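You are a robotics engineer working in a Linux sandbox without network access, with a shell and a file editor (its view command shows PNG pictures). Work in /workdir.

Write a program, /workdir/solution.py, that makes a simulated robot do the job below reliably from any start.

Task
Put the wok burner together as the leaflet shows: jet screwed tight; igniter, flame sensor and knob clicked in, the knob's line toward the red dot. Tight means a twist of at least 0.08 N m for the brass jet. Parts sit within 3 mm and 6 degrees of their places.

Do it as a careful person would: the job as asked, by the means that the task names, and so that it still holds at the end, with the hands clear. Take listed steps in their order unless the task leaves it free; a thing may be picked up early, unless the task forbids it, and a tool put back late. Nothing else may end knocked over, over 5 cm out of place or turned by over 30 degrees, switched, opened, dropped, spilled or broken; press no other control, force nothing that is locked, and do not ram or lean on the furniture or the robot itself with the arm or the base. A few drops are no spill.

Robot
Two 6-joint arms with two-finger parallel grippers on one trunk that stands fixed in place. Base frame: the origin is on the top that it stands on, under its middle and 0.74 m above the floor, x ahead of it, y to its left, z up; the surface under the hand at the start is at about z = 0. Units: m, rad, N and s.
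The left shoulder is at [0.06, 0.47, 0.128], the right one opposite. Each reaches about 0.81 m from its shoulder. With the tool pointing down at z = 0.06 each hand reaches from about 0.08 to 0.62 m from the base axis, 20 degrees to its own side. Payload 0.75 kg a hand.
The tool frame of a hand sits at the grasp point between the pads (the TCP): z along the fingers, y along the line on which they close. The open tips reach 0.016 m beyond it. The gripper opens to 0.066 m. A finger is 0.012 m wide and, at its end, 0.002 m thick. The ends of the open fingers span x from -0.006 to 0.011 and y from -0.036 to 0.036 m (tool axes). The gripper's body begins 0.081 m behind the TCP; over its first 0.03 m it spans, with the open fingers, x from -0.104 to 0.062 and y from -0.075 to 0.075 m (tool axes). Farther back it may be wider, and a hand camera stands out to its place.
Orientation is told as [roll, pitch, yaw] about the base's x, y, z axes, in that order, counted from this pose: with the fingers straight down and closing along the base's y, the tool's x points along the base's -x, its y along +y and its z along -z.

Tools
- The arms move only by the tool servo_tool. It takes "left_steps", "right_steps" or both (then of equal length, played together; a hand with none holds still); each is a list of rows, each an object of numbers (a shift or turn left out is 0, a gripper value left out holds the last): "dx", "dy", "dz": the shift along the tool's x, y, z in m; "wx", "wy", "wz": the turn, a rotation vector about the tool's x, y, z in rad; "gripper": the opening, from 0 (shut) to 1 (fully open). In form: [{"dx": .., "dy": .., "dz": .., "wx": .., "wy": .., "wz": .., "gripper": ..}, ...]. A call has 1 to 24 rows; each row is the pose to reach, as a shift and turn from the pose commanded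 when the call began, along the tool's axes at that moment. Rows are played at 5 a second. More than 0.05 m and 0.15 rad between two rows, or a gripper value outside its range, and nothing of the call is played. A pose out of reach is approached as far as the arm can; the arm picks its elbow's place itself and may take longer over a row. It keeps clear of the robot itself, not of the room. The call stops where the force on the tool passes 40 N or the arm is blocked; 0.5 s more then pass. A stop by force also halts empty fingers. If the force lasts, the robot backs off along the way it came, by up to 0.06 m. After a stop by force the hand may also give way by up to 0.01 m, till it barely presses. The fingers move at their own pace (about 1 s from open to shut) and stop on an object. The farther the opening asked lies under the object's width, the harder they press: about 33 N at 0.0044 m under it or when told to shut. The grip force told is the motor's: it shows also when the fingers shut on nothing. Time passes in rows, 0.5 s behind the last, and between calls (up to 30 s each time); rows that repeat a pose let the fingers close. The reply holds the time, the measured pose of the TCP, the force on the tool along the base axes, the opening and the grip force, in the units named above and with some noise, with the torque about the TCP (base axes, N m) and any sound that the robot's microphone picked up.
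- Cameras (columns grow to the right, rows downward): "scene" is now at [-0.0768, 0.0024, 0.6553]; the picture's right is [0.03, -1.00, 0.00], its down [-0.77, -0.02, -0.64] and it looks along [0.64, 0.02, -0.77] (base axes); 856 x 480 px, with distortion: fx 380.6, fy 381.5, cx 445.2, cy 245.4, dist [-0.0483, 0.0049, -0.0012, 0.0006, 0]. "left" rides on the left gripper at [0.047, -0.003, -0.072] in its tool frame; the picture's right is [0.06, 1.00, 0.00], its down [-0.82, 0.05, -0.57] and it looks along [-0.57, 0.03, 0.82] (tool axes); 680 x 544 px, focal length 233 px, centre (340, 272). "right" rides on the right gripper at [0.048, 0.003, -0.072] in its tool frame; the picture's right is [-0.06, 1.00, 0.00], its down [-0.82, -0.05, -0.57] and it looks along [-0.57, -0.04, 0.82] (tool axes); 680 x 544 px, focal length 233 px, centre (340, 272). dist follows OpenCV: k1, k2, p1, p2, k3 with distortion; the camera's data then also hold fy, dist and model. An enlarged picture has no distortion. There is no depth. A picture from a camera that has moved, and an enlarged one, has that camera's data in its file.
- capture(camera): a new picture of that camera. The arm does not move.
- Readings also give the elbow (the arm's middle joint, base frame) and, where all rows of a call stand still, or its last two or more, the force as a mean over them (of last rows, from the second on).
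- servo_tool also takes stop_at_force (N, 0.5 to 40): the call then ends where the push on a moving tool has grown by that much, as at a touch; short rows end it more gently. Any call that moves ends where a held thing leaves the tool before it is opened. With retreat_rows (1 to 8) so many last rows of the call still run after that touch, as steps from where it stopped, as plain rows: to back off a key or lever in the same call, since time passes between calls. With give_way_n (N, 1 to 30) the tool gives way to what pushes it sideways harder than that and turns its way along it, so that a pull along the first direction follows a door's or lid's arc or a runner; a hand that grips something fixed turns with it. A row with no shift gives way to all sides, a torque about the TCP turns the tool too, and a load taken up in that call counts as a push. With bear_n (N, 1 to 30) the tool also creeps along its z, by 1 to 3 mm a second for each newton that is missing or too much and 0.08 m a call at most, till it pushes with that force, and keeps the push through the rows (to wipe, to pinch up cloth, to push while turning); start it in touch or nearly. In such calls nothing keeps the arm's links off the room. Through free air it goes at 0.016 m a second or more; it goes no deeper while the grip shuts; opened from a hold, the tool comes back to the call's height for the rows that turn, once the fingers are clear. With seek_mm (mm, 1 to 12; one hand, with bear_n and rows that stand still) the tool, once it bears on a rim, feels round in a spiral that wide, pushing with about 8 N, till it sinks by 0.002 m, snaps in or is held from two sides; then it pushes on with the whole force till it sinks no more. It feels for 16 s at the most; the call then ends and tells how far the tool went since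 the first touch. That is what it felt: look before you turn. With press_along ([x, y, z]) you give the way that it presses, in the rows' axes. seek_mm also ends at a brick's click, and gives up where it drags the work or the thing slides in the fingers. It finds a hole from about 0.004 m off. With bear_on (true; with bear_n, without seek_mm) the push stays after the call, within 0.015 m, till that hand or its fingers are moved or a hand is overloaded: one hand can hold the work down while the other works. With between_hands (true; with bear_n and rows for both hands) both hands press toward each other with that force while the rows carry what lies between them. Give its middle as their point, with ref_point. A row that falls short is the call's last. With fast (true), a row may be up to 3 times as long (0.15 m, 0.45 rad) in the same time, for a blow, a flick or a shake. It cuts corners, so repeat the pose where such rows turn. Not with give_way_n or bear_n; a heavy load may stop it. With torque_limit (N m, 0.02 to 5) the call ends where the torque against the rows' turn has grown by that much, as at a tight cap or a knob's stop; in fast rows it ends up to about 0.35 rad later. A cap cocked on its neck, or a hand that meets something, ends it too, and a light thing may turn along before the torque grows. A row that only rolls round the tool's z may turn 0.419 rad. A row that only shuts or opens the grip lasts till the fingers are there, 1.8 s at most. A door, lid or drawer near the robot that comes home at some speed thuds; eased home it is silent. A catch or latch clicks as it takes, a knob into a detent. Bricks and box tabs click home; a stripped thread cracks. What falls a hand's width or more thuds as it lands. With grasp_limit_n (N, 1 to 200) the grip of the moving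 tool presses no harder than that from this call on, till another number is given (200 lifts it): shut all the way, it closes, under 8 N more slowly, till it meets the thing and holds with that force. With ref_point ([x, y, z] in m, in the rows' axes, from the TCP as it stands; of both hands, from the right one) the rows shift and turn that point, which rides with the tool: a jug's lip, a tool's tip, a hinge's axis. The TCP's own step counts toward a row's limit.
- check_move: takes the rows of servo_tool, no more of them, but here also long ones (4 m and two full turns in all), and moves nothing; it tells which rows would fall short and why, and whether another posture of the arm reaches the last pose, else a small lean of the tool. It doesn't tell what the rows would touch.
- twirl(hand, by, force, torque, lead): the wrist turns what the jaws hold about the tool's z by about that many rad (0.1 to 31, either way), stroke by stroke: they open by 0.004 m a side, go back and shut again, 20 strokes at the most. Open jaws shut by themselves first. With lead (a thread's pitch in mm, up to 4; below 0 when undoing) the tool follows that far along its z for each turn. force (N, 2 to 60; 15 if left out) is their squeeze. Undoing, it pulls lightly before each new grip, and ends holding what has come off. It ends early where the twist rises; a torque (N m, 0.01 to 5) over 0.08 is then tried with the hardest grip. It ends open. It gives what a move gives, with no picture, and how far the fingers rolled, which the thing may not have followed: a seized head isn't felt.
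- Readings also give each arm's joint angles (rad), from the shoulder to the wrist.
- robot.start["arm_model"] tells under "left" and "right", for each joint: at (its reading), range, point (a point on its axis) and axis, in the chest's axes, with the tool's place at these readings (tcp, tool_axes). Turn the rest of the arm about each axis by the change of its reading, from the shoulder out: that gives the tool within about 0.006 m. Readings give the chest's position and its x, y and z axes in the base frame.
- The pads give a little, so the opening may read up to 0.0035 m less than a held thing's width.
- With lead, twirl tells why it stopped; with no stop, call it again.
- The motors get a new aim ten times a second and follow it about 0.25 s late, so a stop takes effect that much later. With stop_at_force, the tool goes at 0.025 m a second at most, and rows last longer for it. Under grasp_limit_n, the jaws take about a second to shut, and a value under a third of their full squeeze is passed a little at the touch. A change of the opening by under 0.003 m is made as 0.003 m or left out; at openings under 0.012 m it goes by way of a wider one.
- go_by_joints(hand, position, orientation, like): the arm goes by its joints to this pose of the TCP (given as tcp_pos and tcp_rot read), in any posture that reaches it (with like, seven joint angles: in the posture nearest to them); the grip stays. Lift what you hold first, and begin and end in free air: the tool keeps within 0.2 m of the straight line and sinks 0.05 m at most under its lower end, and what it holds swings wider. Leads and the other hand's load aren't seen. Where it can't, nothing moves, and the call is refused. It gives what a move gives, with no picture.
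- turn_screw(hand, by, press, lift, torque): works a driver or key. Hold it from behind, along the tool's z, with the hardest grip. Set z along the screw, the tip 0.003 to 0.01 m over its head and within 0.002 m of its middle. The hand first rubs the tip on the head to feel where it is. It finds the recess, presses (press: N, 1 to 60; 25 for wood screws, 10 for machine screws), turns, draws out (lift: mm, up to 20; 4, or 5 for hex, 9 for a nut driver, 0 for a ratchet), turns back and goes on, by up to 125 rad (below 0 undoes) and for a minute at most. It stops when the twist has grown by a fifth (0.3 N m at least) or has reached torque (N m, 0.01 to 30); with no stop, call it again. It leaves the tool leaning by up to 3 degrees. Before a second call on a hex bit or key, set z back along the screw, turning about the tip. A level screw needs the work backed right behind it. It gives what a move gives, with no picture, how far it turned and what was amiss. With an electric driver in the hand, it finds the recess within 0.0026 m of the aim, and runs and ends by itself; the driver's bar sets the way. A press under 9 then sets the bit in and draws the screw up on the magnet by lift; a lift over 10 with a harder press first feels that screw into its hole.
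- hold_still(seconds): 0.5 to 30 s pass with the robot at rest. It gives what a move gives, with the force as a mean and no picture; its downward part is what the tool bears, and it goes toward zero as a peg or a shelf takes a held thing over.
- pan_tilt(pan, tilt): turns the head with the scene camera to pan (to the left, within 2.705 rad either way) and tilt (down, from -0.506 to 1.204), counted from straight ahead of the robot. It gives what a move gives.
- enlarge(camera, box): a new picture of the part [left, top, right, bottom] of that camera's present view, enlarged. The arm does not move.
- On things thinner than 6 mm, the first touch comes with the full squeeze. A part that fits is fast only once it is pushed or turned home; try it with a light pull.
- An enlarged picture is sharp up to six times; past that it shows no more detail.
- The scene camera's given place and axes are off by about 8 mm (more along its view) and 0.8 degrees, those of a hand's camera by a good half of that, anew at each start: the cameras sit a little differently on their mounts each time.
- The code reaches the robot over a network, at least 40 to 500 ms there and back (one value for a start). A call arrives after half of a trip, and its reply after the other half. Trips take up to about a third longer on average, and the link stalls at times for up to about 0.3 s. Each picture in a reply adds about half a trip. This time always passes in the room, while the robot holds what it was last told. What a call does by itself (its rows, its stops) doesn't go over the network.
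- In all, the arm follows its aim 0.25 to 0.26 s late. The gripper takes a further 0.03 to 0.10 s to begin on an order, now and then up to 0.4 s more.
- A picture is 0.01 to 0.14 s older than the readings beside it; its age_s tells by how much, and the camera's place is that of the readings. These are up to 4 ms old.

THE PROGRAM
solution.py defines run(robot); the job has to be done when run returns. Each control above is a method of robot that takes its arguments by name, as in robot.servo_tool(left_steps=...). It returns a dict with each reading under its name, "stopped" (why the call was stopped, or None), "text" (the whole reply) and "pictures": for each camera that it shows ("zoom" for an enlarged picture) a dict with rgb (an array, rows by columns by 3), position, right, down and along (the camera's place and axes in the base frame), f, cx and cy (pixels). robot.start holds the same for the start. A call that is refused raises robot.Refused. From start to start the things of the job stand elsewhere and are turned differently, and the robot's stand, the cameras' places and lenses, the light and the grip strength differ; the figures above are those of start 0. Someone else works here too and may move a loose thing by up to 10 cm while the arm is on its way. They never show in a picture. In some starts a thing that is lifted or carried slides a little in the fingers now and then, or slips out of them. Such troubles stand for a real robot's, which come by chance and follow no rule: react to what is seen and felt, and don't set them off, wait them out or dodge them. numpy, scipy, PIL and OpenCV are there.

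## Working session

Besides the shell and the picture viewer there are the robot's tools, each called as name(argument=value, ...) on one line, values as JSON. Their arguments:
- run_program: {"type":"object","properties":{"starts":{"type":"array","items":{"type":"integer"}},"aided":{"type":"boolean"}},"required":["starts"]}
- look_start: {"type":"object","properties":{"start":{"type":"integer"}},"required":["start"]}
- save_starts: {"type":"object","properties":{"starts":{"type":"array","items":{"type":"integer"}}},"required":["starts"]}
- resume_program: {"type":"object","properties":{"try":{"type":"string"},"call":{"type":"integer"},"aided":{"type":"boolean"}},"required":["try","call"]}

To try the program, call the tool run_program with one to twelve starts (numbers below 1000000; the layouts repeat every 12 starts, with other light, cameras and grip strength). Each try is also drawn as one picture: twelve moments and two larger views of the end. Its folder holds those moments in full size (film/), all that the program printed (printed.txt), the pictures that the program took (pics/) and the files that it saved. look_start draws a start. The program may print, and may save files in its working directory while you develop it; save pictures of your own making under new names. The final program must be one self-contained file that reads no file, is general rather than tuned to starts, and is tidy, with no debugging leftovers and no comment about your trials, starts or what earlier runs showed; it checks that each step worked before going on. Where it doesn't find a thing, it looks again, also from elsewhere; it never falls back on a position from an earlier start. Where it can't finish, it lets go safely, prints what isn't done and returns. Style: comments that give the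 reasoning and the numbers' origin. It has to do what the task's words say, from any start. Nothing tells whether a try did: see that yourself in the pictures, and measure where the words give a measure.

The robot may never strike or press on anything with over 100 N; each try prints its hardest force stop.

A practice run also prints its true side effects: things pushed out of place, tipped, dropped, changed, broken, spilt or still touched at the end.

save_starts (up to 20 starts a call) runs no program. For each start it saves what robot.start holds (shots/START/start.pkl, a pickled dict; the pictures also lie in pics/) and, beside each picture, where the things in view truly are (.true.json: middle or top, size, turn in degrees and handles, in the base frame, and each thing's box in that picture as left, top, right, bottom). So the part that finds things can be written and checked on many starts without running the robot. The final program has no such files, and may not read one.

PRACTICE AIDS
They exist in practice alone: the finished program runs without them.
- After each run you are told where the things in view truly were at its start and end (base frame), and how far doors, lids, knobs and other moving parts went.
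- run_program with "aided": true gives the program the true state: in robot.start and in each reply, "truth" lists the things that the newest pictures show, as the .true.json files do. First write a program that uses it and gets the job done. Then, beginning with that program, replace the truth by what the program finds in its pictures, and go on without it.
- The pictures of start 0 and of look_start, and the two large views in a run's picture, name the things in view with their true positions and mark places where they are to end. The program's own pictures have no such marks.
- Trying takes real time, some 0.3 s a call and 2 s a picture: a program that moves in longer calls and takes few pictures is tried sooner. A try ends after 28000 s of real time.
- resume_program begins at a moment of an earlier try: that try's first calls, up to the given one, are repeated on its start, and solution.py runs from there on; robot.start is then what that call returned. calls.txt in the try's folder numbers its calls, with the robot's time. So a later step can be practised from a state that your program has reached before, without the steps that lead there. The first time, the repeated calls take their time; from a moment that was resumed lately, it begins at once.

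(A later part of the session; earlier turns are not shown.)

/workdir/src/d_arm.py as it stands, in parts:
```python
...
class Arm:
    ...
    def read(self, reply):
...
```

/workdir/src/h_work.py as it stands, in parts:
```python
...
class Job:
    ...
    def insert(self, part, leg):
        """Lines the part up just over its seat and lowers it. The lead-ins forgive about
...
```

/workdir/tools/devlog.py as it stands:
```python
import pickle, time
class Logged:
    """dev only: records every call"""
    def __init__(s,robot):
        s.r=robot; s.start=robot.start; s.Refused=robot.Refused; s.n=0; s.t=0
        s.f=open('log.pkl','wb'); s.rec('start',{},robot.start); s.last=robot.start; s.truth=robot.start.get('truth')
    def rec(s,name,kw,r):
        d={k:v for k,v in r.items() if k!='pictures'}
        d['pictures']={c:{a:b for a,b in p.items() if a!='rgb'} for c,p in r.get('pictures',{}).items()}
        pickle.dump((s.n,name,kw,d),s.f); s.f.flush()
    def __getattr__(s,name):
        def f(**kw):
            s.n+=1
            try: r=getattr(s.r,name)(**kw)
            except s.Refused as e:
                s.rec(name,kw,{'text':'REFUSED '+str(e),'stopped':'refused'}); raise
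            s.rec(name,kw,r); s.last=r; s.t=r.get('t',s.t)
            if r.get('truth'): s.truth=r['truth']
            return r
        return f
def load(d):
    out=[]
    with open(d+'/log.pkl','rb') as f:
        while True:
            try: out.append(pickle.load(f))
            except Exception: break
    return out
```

View /tmp/a.png

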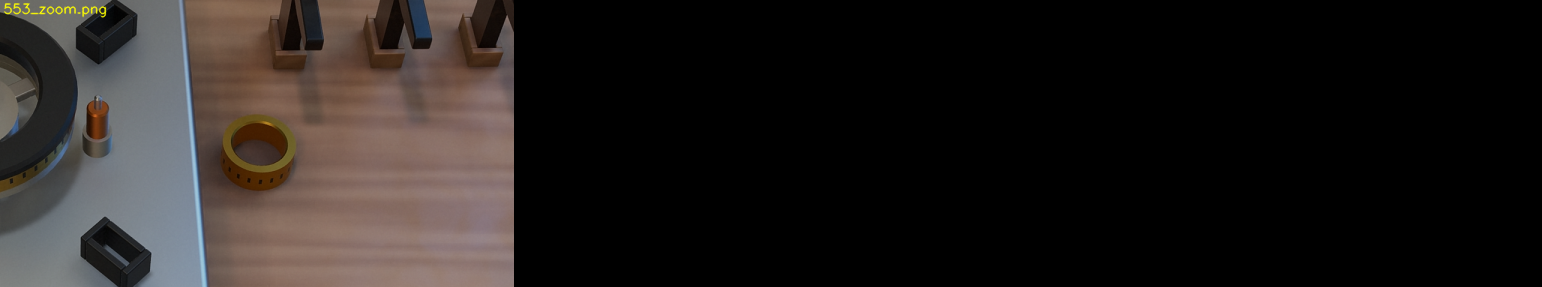

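```bash
cd /workdir && cat src/d_arm.py
```

```text
# ----------------------------------------------------------------------------- an arm

class Trouble(Exception):
    """A step did not work out; the message tells what was seen or felt."""


class Stopped(Trouble):
    """The robot ended a move by itself."""


class Lost(Exception):
    """The job cannot be finished."""


DOWN = np.diag([-1.0, 1.0, -1.0])       # the tool's axes at roll = pitch = yaw = 0
JOINTS = [0, 1, 3, 4, 5, 6]             # of the seven readings, the third is no joint
# Rows stay a little under the 0.05 m, 0.15 rad and 0.419 rad of roll that servo_tool takes.
ROW_SHIFT, ROW_TURN, ROW_ROLL, ROWS = 0.047, 0.143, 0.41, 24
STIFFNESS = np.array([43, 265, 227, 78, 37, 10.4])      # of the joints' servos, N m / rad
RUN_UP = np.array([4, 6, 9, 6, 9, 6]) / 1000            # thrice the scatter of their commands, rad


def tool_axes(yaw, lean=0.0):
    """Fingers down, then leaning toward the heading yaw."""
    return turn(yaw * Z) @ turn(-lean * Y) @ DOWN


class Chain:
    """The kinematics of one arm, from the robot's own model."""

    def __init__(self, start, name):
        model, chest = start["arm_model"][name], np.array(start["chest position"])
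        self.zero = np.array(model["at"])[JOINTS]
        self.low, self.high = np.array(model["range"])[JOINTS].T
        self.points = np.array(model["point"])[JOINTS] + chest
        self.axes = unit(np.array(model["axis"])[JOINTS])
        axes = Rotation.from_matrix(np.array(model["tool_axes"]).T).as_matrix()
        self.tcp = pose(np.array(model["tcp"]) + chest, axes)
        # The model's rounding aside, the last joint turns exactly about the tool's z.
        self.handedness = np.sign(self.axes[5] @ axes[:, 2])
        self.points[5], self.axes[5] = self.tcp[:3, 3], self.handedness * axes[:, 2]
        self.shoulder = self.points[1]

    def links(self, q):
        """The tool's pose, and a point and the direction of each joint's axis."""
        M, points, axes = np.eye(4), [], []
        for point, axis, angle in zip(self.points, self.axes, q - self.zero):
            points.append(carry(M, point))
            axes.append(M[:3, :3] @ axis)
            R = turn(axis * angle)
            M = M @ pose(point - R @ point, R)
        return M @ self.tcp, np.array(points), np.array(axes)

    def forward(self, q):
        return self.links(q)[0]

    def jacobian(self, q, point):
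        _, points, axes = self.links(q)
        return np.c_[np.cross(axes, point - points), axes].T

    def gravity(self, q):
        """The weight's torque on each joint. Rough masses do: Lag scales the result."""
        T, p, axes = self.links(q)
        masses = ((0.8, 0.3 * p[1] + 0.7 * p[2], 2), (1.1, 0.3 * p[2] + 0.7 * p[4], 3),
                  (0.8, (p[4] + T[:3, 3]) / 2, 5))
        return sum((np.cross(at - p, -9.8 * mass * Z) * axes).sum(1) * (np.arange(6) < bearers)
                   for mass, at, bearers in masses)

    def solve(self, poses):
        """Joint angles for many tool poses, elbow up and wrist unflipped; NaN out of reach.
        The last three axes meet in a point, which splits the problem in two."""
        def about(axis, angles):
            return Rotation.from_rotvec(np.nan_to_num(angles)[:, None] * axis).as_matrix()

        def swing(axis, a, b):
            a, b = (v - np.multiply.outer(v @ axis, axis) for v in (a, b))
            return np.arctan2(np.cross(a, b) @ axis, (a * b).sum(-1))

        def undo(R, v):
            return np.einsum("nji,nj->ni", R, v)

        a, wrist = self.axes, self.points[4]
        upper, fore = self.points[2] - self.shoulder, wrist - self.points[2]
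        to = (poses @ np.r_[carry(inverse(self.tcp), wrist), 1])[:, :3] - self.shoulder
        waist = swing(a[0], np.cross(a[1], Z), to)
        cosine = ((to * to).sum(1) - upper @ upper - fore @ fore) / 2 / length(upper) / length(fore)
        elbow = np.arccos(cosine.clip(-1, 1)) - swing(a[2], upper, fore)
        lift = swing(a[1], upper + about(a[2], elbow) @ fore, undo(about(a[0], waist), to))
        R = about(a[0], waist) @ about(a[1], lift) @ about(a[2], elbow)
        R = R.transpose(0, 2, 1) @ poses[:, :3, :3] @ self.tcp[:3, :3].T
        sense = np.sign(swing(a[4], a[3], a[5]) * self.zero[4])
        roll = swing(a[3], a[4], sense * np.cross(a[3], R @ a[5]))
        pitch = swing(a[4], a[5], undo(about(a[3], roll), R @ a[5]))
        spin = swing(a[5], a[4], undo(about(a[3], roll) @ about(a[4], pitch), R @ a[4]))
        q = wrap(self.zero + np.c_[waist, lift, elbow, roll, pitch, spin])
        return np.where(abs(cosine)[:, None] < 1, q, np.nan)

    def discomfort(self, q, least=0.3):
        """0 for an easy posture, growing toward a stretched or folded elbow, a straight
        wrist and the joints' ends; infinite where the arm cannot be steered any more."""
        room = np.minimum(q - self.low, self.high - q)
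        upper, fore = self.points[2] - self.shoulder, self.points[4] - self.points[2]
        bend = angle_between(upper, fore) + q[:, 2] - self.zero[2]
        tight = np.c_[room / 0.3, (bend - 0.25) / 0.65, q[:, 4] / 0.6, (2.9 - bend) / 0.5,
                      (2.2 - abs(q[:, 3])) / 0.9]
        cost = ((1 - tight).clip(0) ** 2).sum(1)
        return np.where((tight > least).all(1), 8 * cost, np.inf)


class Estimate:
    """Unknown weights of a linear model, learnt measurement by measurement (Kalman)."""

    def __init__(self, mean, deviation):
        self.mean, self.cover = np.array(mean, float), np.diag(np.square(deviation, dtype=float))

    def learn(self, rows, values, noise):
        gain = self.cover @ rows.T @ np.linalg.inv(rows @ self.cover @ rows.T + noise)
        self.mean += gain @ (values - rows @ self.mean)
        self.cover -= gain @ rows @ self.cover


class Lag:
    """How far a joint's command has to lead the joint: a sag under the arm's weight, and a
    friction that grows with that load and changes sides with the way the joint moves."""

    # Per joint, in mrad: offset, sag per N m, friction, friction per N m; typical values
    # of these arms, which each move then corrects.
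    TYPICAL = ((0, 0, 2.7, 0), (0, -2.7, 6, 1.5), (0, -1.3, 3.5, 0.6), (0, -15, 2.2, 1),
               (0, -10, 4, 2), (0, 0, 3.5, 0))
    DOUBT = ((1, 0, 0.7, 0), (3, 0.6, 2, 0.5), (3, 0.6, 1.5, 0.4), (1, 6, 0.7, 2), (2, 8, 1, 3),
             (1, 0, 1, 0))

    def __init__(self):
        self.weights = Estimate(np.ravel(self.TYPICAL) / 1000, np.ravel(self.DOUBT) / 1000)
        self.posture = np.zeros(6)

    @staticmethod
    def terms(own, load, ways):
        """own and load are the torques of the arm's weight and of what acts on the hand."""
        return block_diag(*np.c_[np.ones(6), own, ways, ways * abs(own + load)])

    def lead(self, own, load, ways):
        return self.terms(own, load, ways) @ self.weights.mean - load / STIFFNESS

    def learn(self, q, own, load, ways, leads, noise, slid):
        """Only joints that slid tell their lead. What the model misses changes with the posture."""
        drift, self.posture = 0.0003 + 0.003 * min(length(q - self.posture), 0.5), q
        self.weights.cover[::2, ::2] += drift ** 2 * np.eye(12)
        self.weights.learn(self.terms(own, load, ways)[slid], (leads + load / STIFFNESS)[slid],
                           noise[slid][:, slid])


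class Arm:
    """One arm with its hand. All poses are true ones of the fingertips' frame, in the frame
    in which the head saw the burner; the motors' readings are corrected to that."""

    def __init__(self, robot, name):
        self.robot, self.name, self.side = robot, name, 1 if name == "left" else -1
        self.chain, self.lag = Chain(robot.start, name), Lag()
        self.foot = Body([FOOT], pose(self.chain.shoulder))
        self.read(robot.start)
        self.aim, self.ways = self.q, np.zeros(6)
        self.tips = pose((3.6 * MM, 0, 15 * MM))      # the hand's frame in the tool's
        self.lens = Lens(robot, name)
        self.mount = inverse(self.command) @ camera_pose(robot.start["pictures"][name])
        self.eye = inverse(self.tips) @ self.mount      # the camera in the hand's frame
        self.part = self.grip = None
        self.parked = self.clicked = self.touches = False
        size = self.error_terms(self.q).shape[1]
        self.errors = Estimate(np.zeros(size), np.ones(size))

    # -- where the hand is

    def read(self, reply):
        # The angles come in steps of 1.5 mrad, the tool's place to 0.1 mm: use both.
        q = np.array(reply[self.name + "_joint angles"])[JOINTS]
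        place = self.chain.forward(q)[:3, 3]
        J = self.chain.jacobian(q, place)[:3]
        miss = reply[self.name + "_tcp_pos"] - place
        self.q = q + J.T @ np.linalg.solve(J @ J.T + 0.2 ** 2 * np.eye(3), miss)
        self.gap = reply[self.name + "_width"]
        self.reply = reply

    def view(self, points=None):
        """A picture by the hand's camera. Its given pose is finer than the joints' readings."""
        picture = self.lens.shoot(self.pose @ self.eye, points)
        T = self.chain.forward(self.q)
        J = self.chain.jacobian(self.q, T[:3, 3])
        miss = twist_between(T, camera_pose(picture) @ inverse(self.mount))
        self.q = self.q + np.linalg.lstsq(J, miss, rcond=1e-3)[0]
        return View(picture, self.pose @ self.eye)

    def error_terms(self, q):
        """How the hand's true pose differs from the read one, per unit of each likely cause:
        joint offsets and their change with the angle, bending, the hand's and the foot's seat."""
        T = self.chain.forward(q) @ self.tips
        J = self.chain.jacobian(q, T[:3, 3])
        foot = np.eye(6)
        foot[:3, 3:] = np.cross(np.eye(3), T[:3, 3] - self.chain.shoulder).T
        return np.hstack([spread(8 * MM, 0.3 * DEG), foot[:, 3:] * 0.8 * DEG, J * 1.5 * DEG,
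                          J * np.sin(q) * 0.5 * DEG, J * np.cos(q) * 0.5 * DEG,
                          J * self.chain.gravity(q) / STIFFNESS * 0.3,
                          spread(4 * MM, 0.7 * DEG, 3 * DEG, T[:3, :3])])

    def correction(self, q):
        tips = (self.chain.forward(q) @ self.tips)[:3, 3]
        return motion(self.error_terms(q) @ self.errors.mean, tips)

    def pose_at(self, q):
        return self.correction(q) @ self.chain.forward(q) @ self.tips

    @property
    def pose(self):
        return self.pose_at(self.q)

    def doubt(self):
        terms = self.error_terms(self.q)
        floor = spread(0.7 * MM, 0.25 * DEG) ** 2
        return np.linalg.cholesky(terms @ self.errors.cover @ terms.T + floor)

    def seen_at(self, T, cover):
        """Learns from a true pose. The plain offsets may drift, so the last look counts most."""
        self.errors.cover[:6, :6] += np.diag([0.05] * 3 + [0.3] * 3) ** 2
        twist = twist_between(self.chain.forward(self.q) @ self.tips, T)
        self.errors.learn(self.error_terms(self.q), twist,
                          9 * cover + spread(0.15 * MM, 0.05 * DEG) ** 2)

    def joints_for(self, poses):
        """Joint angles for many poses, to a few mm: enough to choose among them."""
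        tips = inverse(self.chain.forward(self.q)) @ self.pose
        return self.chain.solve(np.asarray(poses) @ inverse(tips))

    def solve(self, T, leeway=6 * DEG):
        """Joint angles for a pose. At the end of its reach the hand leans outward a little."""
        q, leans = self.q, np.arange(0, leeway + 1e-6, 0.5 * DEG)
        for _ in range(3):
            goal = inverse(self.correction(q)) @ T
            axis = unit(np.cross(goal[:3, 3] - self.chain.shoulder, Z))
            goals = np.tile(goal, (len(leans), 1, 1))
            goals[:, :3, :3] = Rotation.from_rotvec(np.outer(leans, axis)).as_matrix() @ goal[:3, :3]
            options = self.chain.solve(goals @ inverse(self.tips))
            usable = np.isfinite(self.chain.discomfort(options, 0.15))
            if not usable.any():
                raise Trouble(f"the {self.name} hand does not reach {T[:3, 3].round(3)}")
            q = options[usable.argmax()]
        return q

    def reaches(self, poses):
        """Whether it reaches all these poses without the wrist flipping between them."""
        try:
            return np.ptp([self.solve(T) for T in poses], axis=0).max() < 1 and all(
                self.may_go(T) for T in poses)
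        except Trouble:
            return False

    def fingers(self):
        return Body(fingers(self.gap), self.pose)

    def limbs(self):
        """The hand, and upper arm and forearm as rods, for what they hide from the head."""
        points = self.chain.links(self.q)[1]
        return [self.fingers(), Body(PALM, self.pose)] + [
            Body([peg(38, -25, length(b - a) / MM + 25)], pose(a, turn_onto(Z, unit(b - a))))
            for a, b in ((points[1], points[2]), (points[2], points[4]))]

    # -- moving it

    def call(self, control, aim, **arguments):
        """Calls a control that leaves the joints with this command, unless it is stopped:
        then the robot takes the measured pose for its command."""
        try:
            reply = getattr(self.robot, control)(**arguments)
        except self.robot.Refused as refusal:
            raise Trouble(f"the {self.name} arm refused: {refusal}") from None
        self.read(reply)
        self.clicked |= bool(re.search("heard:.*(snap|click)", reply["text"]))
        self.aim = self.q if reply["stopped"] else aim
        if self.part and self.gap < 0.6 * self.grip.width:
            raise Trouble(f"the {self.part_with().name} has slipped out of the {self.name} hand")
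        if reply["stopped"]:
            raise Stopped(f"the {self.name} arm was {reply['stopped']}")

    def part_with(self):
        """Notes that the hand no longer holds its part; where that ends has yet to be seen."""
        part = self.part
        part.T, part.sure = self.pose @ inverse(self.grip.G), False
        self.part = self.grip = None
        return part

    @property
    def command(self):
        return self.chain.forward(self.aim)

    def row(self, aim):
        step = twist_of(inverse(self.command) @ self.chain.forward(aim), np.zeros(3))
        return dict(zip(("dx", "dy", "dz", "wx", "wy", "wz"), step.tolist()))

    def may_go(self, T):
        """Near the arm's foot only the robot can tell whether it lets the hand go to a pose.
        It is asked for one 3 mm nearer and lower, which leaves room for corrections."""
        if self.foot.distance(carry(T, hand_cloud(round(OPEN / MM))), 50 * MM).min() > 40 * MM:
            return True
        aim = self.solve(shifted(T, 3 * MM * (heading(bearing(self.chain.shoulder - T[:3, 3])) - Z)))
        reply = self.robot.check_move(**{self.name + "_steps": [self.row(aim)]})
        return "no clear posture" not in reply["text"]

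    def send(self, aims, gap=None, when=0, **options):
        """Plays joint commands as rows of servo_tool, split to its limits. The fingers go
        to the gap from the row numbered when."""
        path = [self.aim]
        for aim in aims:
            step = twist_between(self.chain.forward(path[-1]), self.chain.forward(aim))
            limit = ROW_TURN if (aim - path[-1])[:5].any() else ROW_ROLL
            count = int(max(length(step[:3]) / ROW_SHIFT, length(step[3:]) / limit)) + 1
            path += list(np.linspace(path[-1], aim, count + 1)[1:])
        when = when % (len(path) - 1) + 1
        for first in range(1, len(path), ROWS):
            some = path[first:first + ROWS]
            rows = [self.row(aim) for aim in some]
            if gap is not None and 0 <= when - first < ROWS:
                rows[when - first]["gripper"] = float(np.clip(gap / OPEN, 0, 1))
            self.call("servo_tool", some[-1], **{self.name + "_steps": rows}, **options)

    def jump(self, aim):
        """Gives the joints a new command directly. Rows of servo_tool land up to a tenth of
        their length off; this is good to 0.2 mm and makes the commanded pose known again."""
        T = self.chain.forward(aim)
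        angles = Rotation.from_matrix(T[:3, :3] @ DOWN).as_euler("xyz")
        self.call("go_by_joints", aim, hand=self.name, position=T[:3, 3].tolist(),
                  orientation=angles.tolist(), like=np.insert(aim, 2, 0).tolist())

    def torques(self, q):
        """Those of the arm's own weight, and of the part in the hand."""
        load = np.zeros(6)
        if self.part:
            centre = carry(self.chain.forward(q) @ self.tips @ inverse(self.grip.G), self.part.middle)
            load = -9.8 * self.part.mass * self.chain.jacobian(q, centre)[2]
        return self.chain.gravity(q), load

    def leading(self, path):
        """The commands under which the joints really run along the path. A joint that is to
        stay is kept amid its friction."""
        path = np.array([self.q, *path])
        aims, moving = [], np.ptp(path, axis=0) > 0.0015
        for before, q in zip(path, path[1:]):
            self.ways = np.where(abs(q - before) > 1e-4, np.sign(q - before), self.ways) * moving
            aims.append(q + self.lag.lead(*self.torques(q), self.ways))
        return aims

    def follow(self, path, gap=None, when=0):
        aims = self.leading(path)
        self.send(aims + aims[-1:], gap, when)     # one row more lets the arm come to rest

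    def step(self, q):
        """Goes to near joint angles and, in free air, learns from where it comes to rest."""
        before = self.q
        self.jump(self.leading([q])[0])
        self.call("hold_still", self.aim, seconds=0.5)
        # In free air, friction reads as up to 6 N upward and the hand ends within 2.5 mm.
        # If it misses twice running without such a force, the fault is the model's.
        miss = length((self.pose_at(q) - self.pose)[:3, 3])
        self.touches = self.reply[self.name + "_ft_force"][2] > 9 or (miss > 5 * MM and not self.touches)
        if self.touches:
            return
        # The robot solves for the joints to some 3 mrad of the tool's turn.
        scatter = np.linalg.solve(self.chain.jacobian(self.q, self.command[:3, 3]),
                                  spread(0.25 * MM, 0.003))
        self.lag.learn(self.q, *self.torques(self.q), self.ways, self.aim - self.q,
                       scatter @ scatter.T, self.ways * (self.q - before) > RUN_UP / 2)

    def near(self, T):
        """Joint angles for a near pose: over a few cm the joints' way there is straight."""
        q = self.solve(T)
        if abs(q - self.q).max() > 1:
            raise Trouble(f"the {self.name} wrist would have to flip")
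        return q

    def move(self, T):
        self.step(self.near(T))

    def feel(self, T, step=2 * MM):
        """Moves in short rows to a pose that may lie beyond a touch."""
        twist = twist_between(self.pose, T)
        count = int(max(length(twist[:3]), length(twist[3:]) / 10) / step) + 2
        self.follow(np.linspace(self.q, self.near(T), count)[1:])

    def approach(self, T, back, within, attempts=4):
        """Comes to pose T from the offset back. Only a joint that slides ends where it is
        told, so all get a run-up; what is learnt from a miss corrects the next attempt."""
        goal = self.near(T)
        way = goal - self.solve(shifted(T, back))
        before = goal - np.copysign(np.maximum(abs(way), RUN_UP), way)
        for attempt in range(attempts):
            self.step(before)
            self.step(goal)
            if self.touches or length((T - self.pose)[:3, 3] / within) < 1 + 0.3 * attempt:
                break

    def push(self, force, **options):
        """Leans on what the hand touches with this force. The joints are springs, so a mere
        shift of the command would push sideways as well."""
        torques = self.chain.jacobian(self.q, self.pose[:3, 3])[:3].T @ force
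        self.ways = np.clip(torques / STIFFNESS / 0.005, -1, 1)
        aim = self.q + torques / STIFFNESS + self.lag.lead(*self.torques(self.q), self.ways)
        self.send([(self.aim + aim) / 2, aim, aim], **options)

    def jaws(self, gap, force=200):
        """Takes the strain off the arm first, so that it neither springs nor drags."""
        self.push(0 * Z, gap=gap, when=-1, grasp_limit_n=force)

    def swing(self, corners, pace=0.95):
        """Joint angles through some postures, a row apart, slower at both ends."""
        path = np.vstack([np.linspace(a, b, 5, False) for a, b in zip(corners, corners[1:])]
                         + [corners[-1]])
        poses = [self.chain.forward(q) for q in path]
        twists = [twist_between(A, B) for A, B in zip(poses, poses[1:])]
        rows = np.cumsum([0] + [max(length(t[:3]) / ROW_SHIFT, length(t[3:]) / ROW_TURN, 1e-6)
                                for t in twists])
        speeds = np.r_[0.4, np.ones(int(rows[-1] / pace + 0.3)), 0.4]
        marks = rows[-1] * speeds.cumsum() / speeds.sum()
        return list(np.transpose([np.interp(marks, rows, angles) for angles in path.T]))

    def rolled(self, q, angle):
        """The same posture with the last joint at that angle about the tool's z."""
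        return np.r_[q[:5], self.chain.handedness * angle]

    def roll(self, angle, torque):
        """Turns the last joint alone toward that angle, till it meets that much torque.
        Tells whether it did. One full call of rows is slow enough for the stop's delay."""
        try:
            self.send(np.linspace(self.aim, self.rolled(self.aim, angle), ROWS + 1)[1:],
                      torque_limit=torque)
        except Stopped as stop:
            return "torque" in str(stop)
        return False

    def roll_axis(self):
        """Where the last joint's axis passes the fingertips."""
        return (self.pose + self.pose_at(self.q + np.pi * np.eye(6)[5]))[:3, 3] / 2
```

```bash
cd /workdir && cat > /tmp/t.py <<'E'
exec(open('/workdir/tools/dev.py').read())
L=load('runs/039_start200')
for n,name,kw,d in L:
    if 556<=n<=557:
        print(n,name)
        for r in kw['left_steps']: print('   ',{k:round(v*1000,1) for k,v in r.items()})
        print(d['text'][:900])
        for t in d.get('truth') or []:
            if any(k in t['name'] for k in('cover','crown','head','tube','ring','base')): print('    ',t['name'],np.round(np.array(t['centre'])*1000,1),t['yaw'],t['tilt'])
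        print({c:{k:v for k,v in p.items() if k in('file','path','name')} for c,p in d['pictures'].items()})
E
python3 /tmp/t.py; sed -n 555,560p runs/039_start200/calls.txt | cut -c1-200
```

```text
556 servo_tool
    {'dx': 0.8, 'dy': -1.8, 'dz': 2.9, 'wx': 2.9, 'wy': -2.0, 'wz': 6.1}
    {'dx': 0.8, 'dy': -2.0, 'dz': 5.6, 'wx': 3.0, 'wy': -1.2, 'wz': 6.4}
    {'dx': 0.8, 'dy': -2.2, 'dz': 8.4, 'wx': 3.0, 'wy': -0.3, 'wz': 6.7}
    {'dx': 0.9, 'dy': -2.4, 'dz': 11.1, 'wx': 3.1, 'wy': 0.5, 'wz': 7.0}
    {'dx': 0.9, 'dy': -2.6, 'dz': 13.9, 'wx': 3.2, 'wy': 1.4, 'wz': 7.3}
    {'dx': 1.0, 'dy': -2.7, 'dz': 16.7, 'wx': 3.3, 'wy': 2.2, 'wz': 7.6}
    {'dx': 1.0, 'dy': -2.7, 'dz': 16.7, 'wx': 3.3, 'wy': 2.2, 'wz': 7.6}
t: 842.7
left_tcp_pos: [0.3821, 0.0598, 0.1026]
left_tcp_rot: [0.04, 0.0, -0.495]
left_ft_force: [7.1, -9.5, 13.2]
left_torque: [0.4, 0.19, -0.02]
left_width: 0.0408
left_gripper_force: 30.0
left_joint angles: [0.92, 0.637, 0.0, 1.038, -0.037, 1.484, 0.428]
left_elbow: [0.197, 0.2901, 0.3339]
right_tcp_pos: [0.2976, -0.4008, 0.356]
right_tcp_rot: [-0.033, -0.626, 1.339]
right_ft_force: [8.4, -0.4, 4.0]
right_torque: [-0.09, -0.21, -0.17]
right_width: 0.066
right_gripper_force: 0.0
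right_joint angles: [-0.208, -0.447, 0.0, 1.702, 0.641, 1.778, -1.365]
right_elbow: [-0.015, -0.454, 0.4239]
left joints allow a turn about the tool's z of: [3.491, -2.618]
chest position: [-0.0, 0.0001, 0.128]
chest axes: [[1.0, 0.0, 0.0002], [0.0, 1.0, 0.0], [-0.0002, 0.0, 1.0]]
head pan, tilt: [0.0, 0.951]
     grey mixing tube [377.  61.  64.] 124.0 0
     grey burner head [377.  60.  81.] 31.0 0
     large brass flame ring [377.  60.  89.] 101.0 0
     black cover ring [376.  61.  96.] -106.0 0
     small brass crown [377.  60.  92.] -41.0 0
     steel burner base [364.  61.  38.] -89.0 0
{}
557 servo_tool
    {'dx': -0.8, 'dy': 0.1, 'dz': -6.7, 'wx': 4.8, 'wy': -11.6, 'wz': -2.2}
    {'dx': -1.5, 'dy': 0.2, 'dz': -13.4, 'wx': 9.7, 'wy': -23.2, 'wz': -4.4}
    {'dx': -1.5, 'dy': 0.2, 'dz': -13.4, 'wx': 9.7, 'wy': -23.2, 'wz': -4.4, 'gripper': 818.2}
t: 844.5
left_tcp_pos: [0.3823, 0.0597, 0.1039]
left_tcp_rot: [0.04, 0.0, -0.495]
left_ft_force: [-7.2, 7.8, -3.8]
left_torque: [-0.17, -0.2, -0.05]
left_width: 0.054
left_gripper_force: 0.0
left_joint angles: [0.918, 0.637, 0.0, 1.035, -0.037, 1.487, 0.426]
left_elbow: [0.197, 0.2901, 0.3339]
right_tcp_pos: [0.2976, -0.4008, 0.356]
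right_tcp_rot: [-0.035, -0.627, 1.338]
right_ft_force: [9.3, 0.4, 5.2]
right_torque: [-0.1, -0.21, -0.2]
right_width: 0.066
right_gripper_force: 0.1
right_joint angles: [-0.208, -0.449, 0.0, 1.702, 0.641, 1.778, -1.365]
right_elbow: [-0.015, -0.454, 0.4239]
left joints allow a turn about the tool's z of: [3.491, -2.618]
chest position: [-0.0, 0.0001, 0.128]
chest axes: [[1.0, 0.0, 0.0], [0.0, 1.0, 0.0], [0.0, 0.0, 1.0]]
head pan, tilt: [0.0, 0.951]
     grey mixing tube [377.  61.  64.] 124.0 0
     grey burner head [376.  61.  81.] 31.0 0
     large brass flame ring [376.  61.  89.] 101.0 0
     black cover ring [383.  56. 101.] -104.0 5
     small brass crown [376.  61.  92.] -41.0 0
     steel burner base [364.  61.  38.] -89.0 0
{}
555 839.8 s enlarge
556 842.7 s servo_tool
557 844.5 s servo_tool
558 845.8 s go_by_joints
559 847.2 s hold_still
560 847.6 s capture
```

```bash
cd /workdir && cat > solution.py <<'E'
import sys; sys.path.insert(0,'/workdir/tools')
from devlog import load
import numpy as np, copy
def show(tag,d):
    print(tag,d.get('left_tcp_pos'),d.get('left_width'),d.get('left_ft_force'),[(t['name'][6:12],list(np.round(np.array(t['centre'])*1000)),t['tilt']) for t in d.get('truth') or [] if any(k in t['name'] for k in('cover','crown'))])
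def run(robot):
    kw=[x for x in load('/workdir/runs/039_start200') if x[0]==557][0][2]
    show('cap',robot.capture(camera='left'))
    k=copy.deepcopy(kw); del k['left_steps'][-1]['gripper']
    show('slack',robot.servo_tool(**k))
    for g in(45,48,51,54,57,60,63,66):
        show(g,robot.servo_tool(left_steps=[dict(gripper=g/66)]))
        if g==54: robot.capture(camera='left'); robot.enlarge(camera='right',box=[308,160,422,274])
E
```

```text
(no output)
```

resume_program(try="039_start200", call=556, aided=true)

```text
start 200: the program ran to its end; ended at 876 s after 12 calls; force stops 0; side effects: ring cover is still touched; picture: runs/040_start200/film.png
truly, at the start (base frame, m): grey mixing tube middle [0.143, 0.23, 0.007], turned 78.0 degrees; grey burner head middle [0.465, 0.279, 0.017], turned -6.0 degrees; large brass flame ring middle [0.528, 0.453, 0.011], turned 53.0 degrees; black cover ring middle [0.312, 0.399, 0.012], turned -65.0 degrees; small brass crown middle [0.333, -0.14, 0.015], turned -89.0 degrees; black centre disc middle [0.525, -0.379, 0.006], turned -67.0 degrees; black pan support arm middle [0.463, -0.128, 0.045], turned 1.0 degrees; black pan support arm middle [0.464, -0.188, 0.045], turned 1.0 degrees; black pan support arm middle [0.465, -0.248, 0.045], turned 1.0 degrees; black pan support arm middle [0.466, -0.308, 0.045], turned 1.0 degrees; green bezel middle [0.341, -0.315, 0.016], turned -89.0 degrees; brass jet middle [0.225, -0.184, 0.014], turned 39.0 degrees; white igniter middle [0.217, -0.121, 0.012], turned -41.0 degrees; copper flame sensor middle [0.158, -0.227, 0.0], turned 111.0 degrees; black control knob middle [0.178, -0.358, 0.005], turned -38.0 degrees; steel burner base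 middle [0.364, 0.061, 0.038], turned -89.0 degrees
truly, at the end (base frame, m): grey mixing tube middle [0.376, 0.061, 0.064], turned 124.0 degrees; grey burner head middle [0.376, 0.061, 0.081], turned 31.0 degrees; large brass flame ring middle [0.376, 0.062, 0.089], turned 101.0 degrees; black cover ring middle [0.384, 0.057, 0.101], turned -105.0 degrees; small brass crown middle [0.376, 0.061, 0.092], turned -41.0 degrees; black centre disc middle [0.525, -0.38, 0.006], turned -67.0 degrees; black pan support arm middle [0.463, -0.128, 0.045], turned 1.0 degrees; black pan support arm middle [0.464, -0.188, 0.045], turned 1.0 degrees; black pan support arm middle [0.465, -0.248, 0.045], turned 1.0 degrees; black pan support arm middle [0.466, -0.308, 0.045], turned 1.0 degrees; green bezel middle [0.341, -0.315, 0.016], turned -89.0 degrees; brass jet middle [0.376, 0.061, 0.063], turned -42.0 degrees; white igniter middle [0.375, 0.13, 0.073], turned -99.0 degrees; copper flame sensor middle [0.378, -0.008, 0.073], turned -82.0 degrees; black control knob middle [0.178, -0.358, 0.005], turned -38.0 degrees; steel burner base middle [0.364, 0.061, 0.038], turned -89.0 degrees
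cap None None None [('cover ', [np.float64(376.0), np.float64(60.0), np.float64(96.0)], 0), ('brass ', [np.float64(377.0), np.float64(60.0), np.float64(92.0)], 0)]
slack [0.3817, 0.0602, 0.1035] 0.0408 [-6.2, 8.6, -4.8] [('cover ', [np.float64(384.0), np.float64(56.0), np.float64(101.0)], 5), ('brass ', [np.float64(376.0), np.float64(61.0), np.float64(93.0)], 0)]
45 [0.3821, 0.0605, 0.1035] 0.0448 [-2.8, 4.5, -1.6] [('cover ', [np.float64(384.0), np.float64(56.0), np.float64(101.0)], 5), ('brass ', [np.float64(376.0), np.float64(61.0), np.float64(92.0)], 0)]
48 [0.3824, 0.0604, 0.1035] 0.0476 [-2.4, 4.5, -1.0] [('cover ', [np.float64(384.0), np.float64(56.0), np.float64(101.0)], 5), ('brass ', [np.float64(376.0), np.float64(61.0), np.float64(92.0)], 0)]
51 [0.3826, 0.0605, 0.1035] 0.0508 [-3.0, 3.4, -1.6] [('cover ', [np.float64(384.0), np.float64(56.0), np.float64(101.0)], 5), ('brass ', [np.float64(376.0), np.float64(61.0), np.float64(92.0)], 0)]
54 [0.3825, 0.0604, 0.1036] 0.0532 [-2.2, 4.3, 0.5] [('cover ', [np.float64(384.0), np.float64(57.0), np.float64(101.0)], 5), ('brass ', [np.float64(376.0), np.float64(61.0), np.float64(92.0)], 0)]
57 [0.3825, 0.0604, 0.1036] 0.0532 [-2.5, 4.8, -0.3] [('cover ', [np.float64(384.0), np.float64(57.0), np.float64(101.0)], 5), ('brass ', [np.float64(376.0), np.float64(61.0), np.float64(92.0)], 0)]
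60 [0.3825, 0.0604, 0.1036] 0.0532 [-1.3, 3.8, -0.2] [('cover ', [np.float64(384.0), np.float64(57.0), np.float64(101.0)], 5), ('brass ', [np.float64(376.0), np.float64(61.0), np.float64(92.0)], 0)]
63 [0.3825, 0.0604, 0.1036] 0.0532 [-2.3, 3.6, -0.2] [('cover ', [np.float64(384.0), np.float64(57.0), np.float64(101.0)], 5), ('brass ', [np.float64(376.0), np.float64(61.0), np.float64(92.0)], 0)]
66 [0.3825, 0.0604, 0.1036] 0.0532 [-2.8, 3.8, 0.7] [('cover ', [np.float64(384.0), np.float64(57.0), np.float64(101.0)], 5), ('brass ', [np.float64(376.0), np.float64(61.0), np.float64(92.0)], 0)]
```

```bash
cd /workdir && cat > solution.py <<'E'
import sys; sys.path.insert(0,'/workdir/tools')
from devlog import load
import numpy as np, copy
def show(tag,d):
    print(tag,d.get('left_tcp_pos'),d.get('left_width'),d.get('left_ft_force'),[(t['name'][6:17],np.round(np.array(t['centre'])*1000).tolist(),t['tilt']) for t in d.get('truth') or [] if any(k in t['name'] for k in('cover','crown','head','flame ring'))])
def run(robot):
    kw=[x for x in load('/workdir/runs/039_start200') if x[0]==557][0][2]
    show('cap',robot.capture(camera='left')); robot.enlarge(camera='right',box=[335,215,395,263])
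    row={k:v/8 for k,v in kw['left_steps'][1].items()}
    for g in range(8):
        show(g,robot.servo_tool(left_steps=[row]))
    robot.enlarge(camera='right',box=[335,215,395,263])
E
```

```text
(no output)
```

resume_program(try="039_start200", call=556, aided=true)

```text
start 200: the program ran to its end; ended at 854 s after 11 calls; force stops 0; side effects: ring crown is still touched; picture: runs/041_start200/film.png
truly, at the start (base frame, m): grey mixing tube middle [0.143, 0.23, 0.007], turned 78.0 degrees; grey burner head middle [0.465, 0.279, 0.017], turned -6.0 degrees; large brass flame ring middle [0.528, 0.453, 0.011], turned 53.0 degrees; black cover ring middle [0.312, 0.399, 0.012], turned -65.0 degrees; small brass crown middle [0.333, -0.14, 0.015], turned -89.0 degrees; black centre disc middle [0.525, -0.379, 0.006], turned -67.0 degrees; black pan support arm middle [0.463, -0.128, 0.045], turned 1.0 degrees; black pan support arm middle [0.464, -0.188, 0.045], turned 1.0 degrees; black pan support arm middle [0.465, -0.248, 0.045], turned 1.0 degrees; black pan support arm middle [0.466, -0.308, 0.045], turned 1.0 degrees; green bezel middle [0.341, -0.315, 0.016], turned -89.0 degrees; brass jet middle [0.225, -0.184, 0.014], turned 39.0 degrees; white igniter middle [0.217, -0.121, 0.012], turned -41.0 degrees; copper flame sensor middle [0.158, -0.227, 0.0], turned 111.0 degrees; black control knob middle [0.178, -0.358, 0.005], turned -38.0 degrees; steel burner base middle [0.364, 0.061, 0.038], turned -89.0 degrees
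truly, at the end (base frame, m): grey mixing tube middle [0.376, 0.061, 0.064], turned 124.0 degrees; grey burner head middle [0.376, 0.061, 0.081], turned 31.0 degrees; large brass flame ring middle [0.376, 0.062, 0.089], turned 101.0 degrees; black cover ring middle [0.384, 0.056, 0.101], turned -105.0 degrees; small brass crown middle [0.376, 0.061, 0.092], turned -41.0 degrees; black centre disc middle [0.525, -0.38, 0.006], turned -67.0 degrees; black pan support arm middle [0.463, -0.128, 0.045], turned 1.0 degrees; black pan support arm middle [0.464, -0.188, 0.045], turned 1.0 degrees; black pan support arm middle [0.465, -0.248, 0.045], turned 1.0 degrees; black pan support arm middle [0.466, -0.308, 0.045], turned 1.0 degrees; green bezel middle [0.341, -0.315, 0.016], turned -89.0 degrees; brass jet middle [0.376, 0.061, 0.063], turned -42.0 degrees; white igniter middle [0.375, 0.13, 0.073], turned -99.0 degrees; copper flame sensor middle [0.378, -0.008, 0.073], turned -82.0 degrees; black control knob middle [0.178, -0.358, 0.005], turned -38.0 degrees; steel burner base middle [0.364, 0.061, 0.038], turned -89.0 degrees
cap None None None [('urner head', [377.0, 60.0, 81.0], 0), ('brass flame', [377.0, 60.0, 89.0], 0), ('cover ring', [376.0, 60.0, 96.0], 0), ('brass crown', [377.0, 60.0, 92.0], 0)]
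0 [0.3817, 0.06, 0.1024] 0.0408 [-5.2, 7.7, 4.3] [('urner head', [376.0, 61.0, 81.0], 0), ('brass flame', [376.0, 62.0, 89.0], 0), ('cover ring', [384.0, 56.0, 101.0], 5), ('brass crown', [376.0, 61.0, 92.0], 0)]
1 [0.3817, 0.0601, 0.1024] 0.0408 [-8.2, 11.2, -2.8] [('urner head', [376.0, 61.0, 81.0], 0), ('brass flame', [376.0, 62.0, 89.0], 0), ('cover ring', [384.0, 56.0, 101.0], 5), ('brass crown', [376.0, 61.0, 92.0], 0)]
2 [0.3815, 0.0601, 0.1024] 0.0408 [3.1, -4.5, 4.3] [('urner head', [376.0, 61.0, 81.0], 0), ('brass flame', [376.0, 62.0, 89.0], 0), ('cover ring', [384.0, 56.0, 101.0], 5), ('brass crown', [376.0, 61.0, 92.0], 0)]
3 [0.3815, 0.06, 0.1024] 0.0408 [-5.6, 7.6, -1.4] [('urner head', [376.0, 61.0, 81.0], 0), ('brass flame', [376.0, 62.0, 89.0], 0), ('cover ring', [384.0, 56.0, 101.0], 5), ('brass crown', [376.0, 61.0, 92.0], 0)]
4 [0.3815, 0.0601, 0.1024] 0.0408 [5.6, -5.5, 2.9] [('urner head', [376.0, 61.0, 81.0], 0), ('brass flame', [376.0, 62.0, 89.0], 0), ('cover ring', [384.0, 56.0, 101.0], 5), ('brass crown', [376.0, 61.0, 92.0], 0)]
5 [0.3815, 0.0602, 0.1024] 0.0408 [2.4, -3.8, 0.6] [('urner head', [376.0, 61.0, 81.0], 0), ('brass flame', [376.0, 62.0, 89.0], 0), ('cover ring', [384.0, 56.0, 101.0], 5), ('brass crown', [376.0, 61.0, 92.0], 0)]
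6 [0.3816, 0.06, 0.1023] 0.0408 [0.3, 0.0, -0.1] [('urner head', [376.0, 61.0, 81.0], 0), ('brass flame', [376.0, 62.0, 89.0], 0), ('cover ring', [384.0, 56.0, 101.0], 5), ('brass crown', [376.0, 61.0, 92.0], 0)]
7 [0.3812, 0.0603, 0.1023] 0.0408 [-3.8, 4.8, -4.2] [('urner head', [376.0, 61.0, 81.0], 0), ('brass flame', [376.0, 62.0, 89.0], 0), ('cover ring', [384.0, 56.0, 101.0], 5), ('brass crown', [376.0, 61.0, 92.0], 0)]
```

```bash
cd /workdir; for d in runs/039_* runs/030_*; do awk '/measure .* crown .* inhand/ {m=1} m&&/ feel /{f=$0} m&&/ jaws /{j=$0} /======== crown/{match(f,/F\[[^]]*\]/); a=substr(f,RSTART,RLENGTH); match(j,/F\[[^]]*\]/); print FILENAME, a, substr(j,RSTART,RLENGTH); exit}' $d/out.txt; done
for d in runs/039_* runs/030_*; do awk '/measure .* centre disc .* inhand/ {m=1} m&&/ feel /{f=$0} m&&/ jaws /{j=$0} /======== centre/{match(f,/F\[[^]]*\]/); a=substr(f,RSTART,RLENGTH); match(j,/F\[[^]]*\]/); print "disc",FILENAME, a, substr(j,RSTART,RLENGTH); exit}' $d/out.txt; done
cat > solution.py <<'E'
import sys; sys.path.insert(0,'/workdir/tools')
from devlog import load
import numpy as np, copy
def show(tag,d):
    print(tag,d.get('left_tcp_pos'),d.get('left_width'),d.get('left_ft_force'),[(t['name'][6:17],np.round(np.array(t['centre'])*1000).tolist(),t['tilt']) for t in d.get('truth') or [] if any(k in t['name'] for k in('cover','crown'))])
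def run(robot):
    show('open',robot.servo_tool(left_steps=[dict(gripper=54/66)]))
    show('open',robot.servo_tool(left_steps=[dict(dx=0)]))
E
```

```text
runs/039_start192/out.txt F[1.5, 7.3, 9.0] F[-1.8, -1.4, -0.1]
runs/039_start193/out.txt F[6.0, 7.2, 3.2] F[1.6, 1.4, -1.8]
runs/039_start194/out.txt F[6.0, -5.6, 11.6] F[9.9, -8.3, 1.8]
runs/039_start195/out.txt F[3.6, 7.3, 12.4] F[0.8, 0.1, -0.4]
runs/039_start196/out.txt F[5.2, 8.2, 12.4] F[-2.5, -4.4, -4.3]
runs/039_start197/out.txt F[1.1, 2.4, 0.4] F[-0.5, -3.4, -2.9]
runs/039_start198/out.txt F[0.2, -1.5, 5.3] F[-1.0, 0.0, -1.1]
runs/039_start199/out.txt F[9.3, 19.9, 1.8] F[4.1, 7.5, 1.5]
runs/039_start200/out.txt F[7.1, -9.5, 13.2] F[-7.2, 7.8, -3.8]
runs/039_start201/out.txt F[5.1, 5.3, 10.0] F[4.3, 5.4, 0.9]
runs/039_start202/out.txt F[1.4, -1.4, 6.2] F[-0.5, -0.4, -3.0]
runs/039_start203/out.txt F[4.9, 7.8, 15.8] F[4.7, 5.8, 0.4]
runs/030_start170/out.txt F[4.0, -2.9, 7.1] F[-1.1, 0.9, -2.2]
runs/030_start171/out.txt F[10.1, 15.6, 1.0] F[-4.5, -7.7, -4.6]
runs/030_start172/out.txt F[2.7, 6.3, 7.8] F[-4.5, -7.7, -4.0]
runs/030_start173/out.txt F[3.3, 7.9, 11.4] F[-2.3, -4.9, -2.9]
runs/030_start175/out.txt F[7.5, 16.8, 9.1] F[-2.4, -4.4, -2.3]
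runs/030_start176/out.txt F[8.0, 16.4, 7.0] F[3.8, 8.4, 1.0]
runs/030_start177/out.txt F[4.0, 2.6, 8.0] F[-5.1, -3.7, -3.1]
runs/030_start178/out.txt F[4.5, -2.7, 11.3] F[-3.0, 3.8, -2.7]
runs/030_start179/out.txt F[5.1, 7.8, 14.3] F[1.6, 1.5, -0.7]
runs/030_start180/out.txt F[7.5, 14.1, 8.2] F[6.7, 12.7, 2.9]
runs/030_start181/out.txt F[5.9, 8.3, 13.4] F[-7.2, -9.9, -4.4]
disc runs/039_start192/out.txt F[1.8, 1.9, 3.2] F[-3.8, -5.0, -4.4]
disc runs/039_start193/out.txt F[8.1, 15.3, 3.0] F[-2.4, -5.7, -3.6]
disc runs/039_start194/out.txt F[-9.5, -15.8, -2.5] F[-3.6, -2.3, -1.4]
disc runs/039_start195/out.txt F[-0.1, 0.5, 3.4] F[-5.0, -6.7, -3.9]
disc runs/039_start196/out.txt F[11.0, 19.0, 2.0] F[-1.4, -1.9, -3.6]
disc runs/039_start197/out.txt F[10.8, 15.1, 1.1] F[-3.3, -5.0, -3.5]
disc runs/039_start198/out.txt F[5.4, 10.6, 11.6] F[3.4, 7.3, 1.5]
disc runs/039_start199/out.txt F[9.1, 19.7, 1.2] F[-3.2, -6.7, -3.1]
disc runs/039_start200/out.txt F[13.3, 16.7, 0.2] F[5.9, 8.3, 1.5]
disc runs/039_start201/out.txt F[1.3, 1.9, 6.5] F[-3.5, -7.1, -4.5]
disc runs/039_start202/out.txt F[6.5, 13.2, 7.5] F[-2.0, -4.3, -3.0]
disc runs/039_start203/out.txt F[-2.6, -4.4, 1.8] F[-5.1, -7.2, -3.7]
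disc runs/030_start170/out.txt F[3.5, 4.6, 8.2] F[-1.0, -0.8, -0.8]
disc runs/030_start171/out.txt F[3.6, 7.7, 13.7] F[3.4, 5.7, 1.0]
disc runs/030_start172/out.txt F[4.5, 7.8, 10.0] F[-2.8, -4.2, -3.7]
disc runs/030_start173/out.txt F[12.2, 21.0, 3.1] F[5.3, 10.7, 2.2]
disc runs/030_start175/out.txt F[10.4, 24.2, 2.7] F[7.3, 16.1, 3.2]
disc runs/030_start176/out.txt F[-1.9, -4.0, 2.2] F[-5.6, -6.4, -3.3]
disc runs/030_start177/out.txt F[3.0, 4.5, 8.3] F[-1.2, -4.0, -2.5]
disc runs/030_start178/out.txt F[2.2, 3.4, 6.5] F[-4.4, -9.1, -4.8]
disc runs/030_start179/out.txt F[5.2, 8.0, 15.1] F[0.7, 0.9, -2.2]
disc runs/030_start180/out.txt F[9.7, 19.7, 2.4] F[7.0, 14.3, 3.7]
disc runs/030_start181/out.txt F[8.8, 12.1, 7.0] F[-3.7, -5.9, -3.9]
```

resume_program(try="039_start200", call=556, aided=true)

```text
start 200: the program ran to its end; ended at 846 s after 2 calls; force stops 0; side effects: none; picture: runs/042_start200/film.png
truly, at the start (base frame, m): grey mixing tube middle [0.143, 0.23, 0.007], turned 78.0 degrees; grey burner head middle [0.465, 0.279, 0.017], turned -6.0 degrees; large brass flame ring middle [0.528, 0.453, 0.011], turned 53.0 degrees; black cover ring middle [0.312, 0.399, 0.012], turned -65.0 degrees; small brass crown middle [0.333, -0.14, 0.015], turned -89.0 degrees; black centre disc middle [0.525, -0.379, 0.006], turned -67.0 degrees; black pan support arm middle [0.463, -0.128, 0.045], turned 1.0 degrees; black pan support arm middle [0.464, -0.188, 0.045], turned 1.0 degrees; black pan support arm middle [0.465, -0.248, 0.045], turned 1.0 degrees; black pan support arm middle [0.466, -0.308, 0.045], turned 1.0 degrees; green bezel middle [0.341, -0.315, 0.016], turned -89.0 degrees; brass jet middle [0.225, -0.184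, 0.014], turned 39.0 degrees; white igniter middle [0.217, -0.121, 0.012], turned -41.0 degrees; copper flame sensor middle [0.158, -0.227, 0.0], turned 111.0 degrees; black control knob middle [0.178, -0.358, 0.005], turned -38.0 degrees; steel burner base middle [0.364, 0.061, 0.038], turned -89.0 degrees
truly, at the end (base frame, m): grey mixing tube middle [0.377, 0.061, 0.064], turned 124.0 degrees; grey burner head middle [0.377, 0.06, 0.081], turned 31.0 degrees; large brass flame ring middle [0.377, 0.06, 0.089], turned 101.0 degrees; black cover ring middle [0.376, 0.06, 0.096], turned -106.0 degrees; small brass crown middle [0.377, 0.06, 0.092], turned -41.0 degrees; black centre disc middle [0.525, -0.38, 0.006], turned -67.0 degrees; black pan support arm middle [0.463, -0.128, 0.045], turned 1.0 degrees; black pan support arm middle [0.464, -0.188, 0.045], turned 1.0 degrees; black pan support arm middle [0.465, -0.248, 0.045], turned 1.0 degrees; black pan support arm middle [0.466, -0.308, 0.045], turned 1.0 degrees; green bezel middle [0.341, -0.315, 0.016], turned -89.0 degrees; brass jet middle [0.376, 0.061, 0.063], turned -42.0 degrees; white igniter middle [0.375, 0.13, 0.073], turned -99.0 degrees; copper flame sensor middle [0.378, -0.008, 0.073], turned -82.0 degrees; black control knob middle [0.178, -0.358, 0.005], turned -38.0 degrees; steel burner base middle [0.364, 0.061, 0.038], turned -89.0 degrees
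open [0.382, 0.0599, 0.1028] 0.0536 [-2.0, 3.5, -1.6] [('cover ring', [376.0, 60.0, 96.0], 0), ('brass crown', [377.0, 60.0, 92.0], 0)]
open [0.382, 0.0599, 0.1028] 0.0536 [-2.4, 4.3, -1.5] [('cover ring', [376.0, 60.0, 96.0], 0), ('brass crown', [377.0, 60.0, 92.0], 0)]
```

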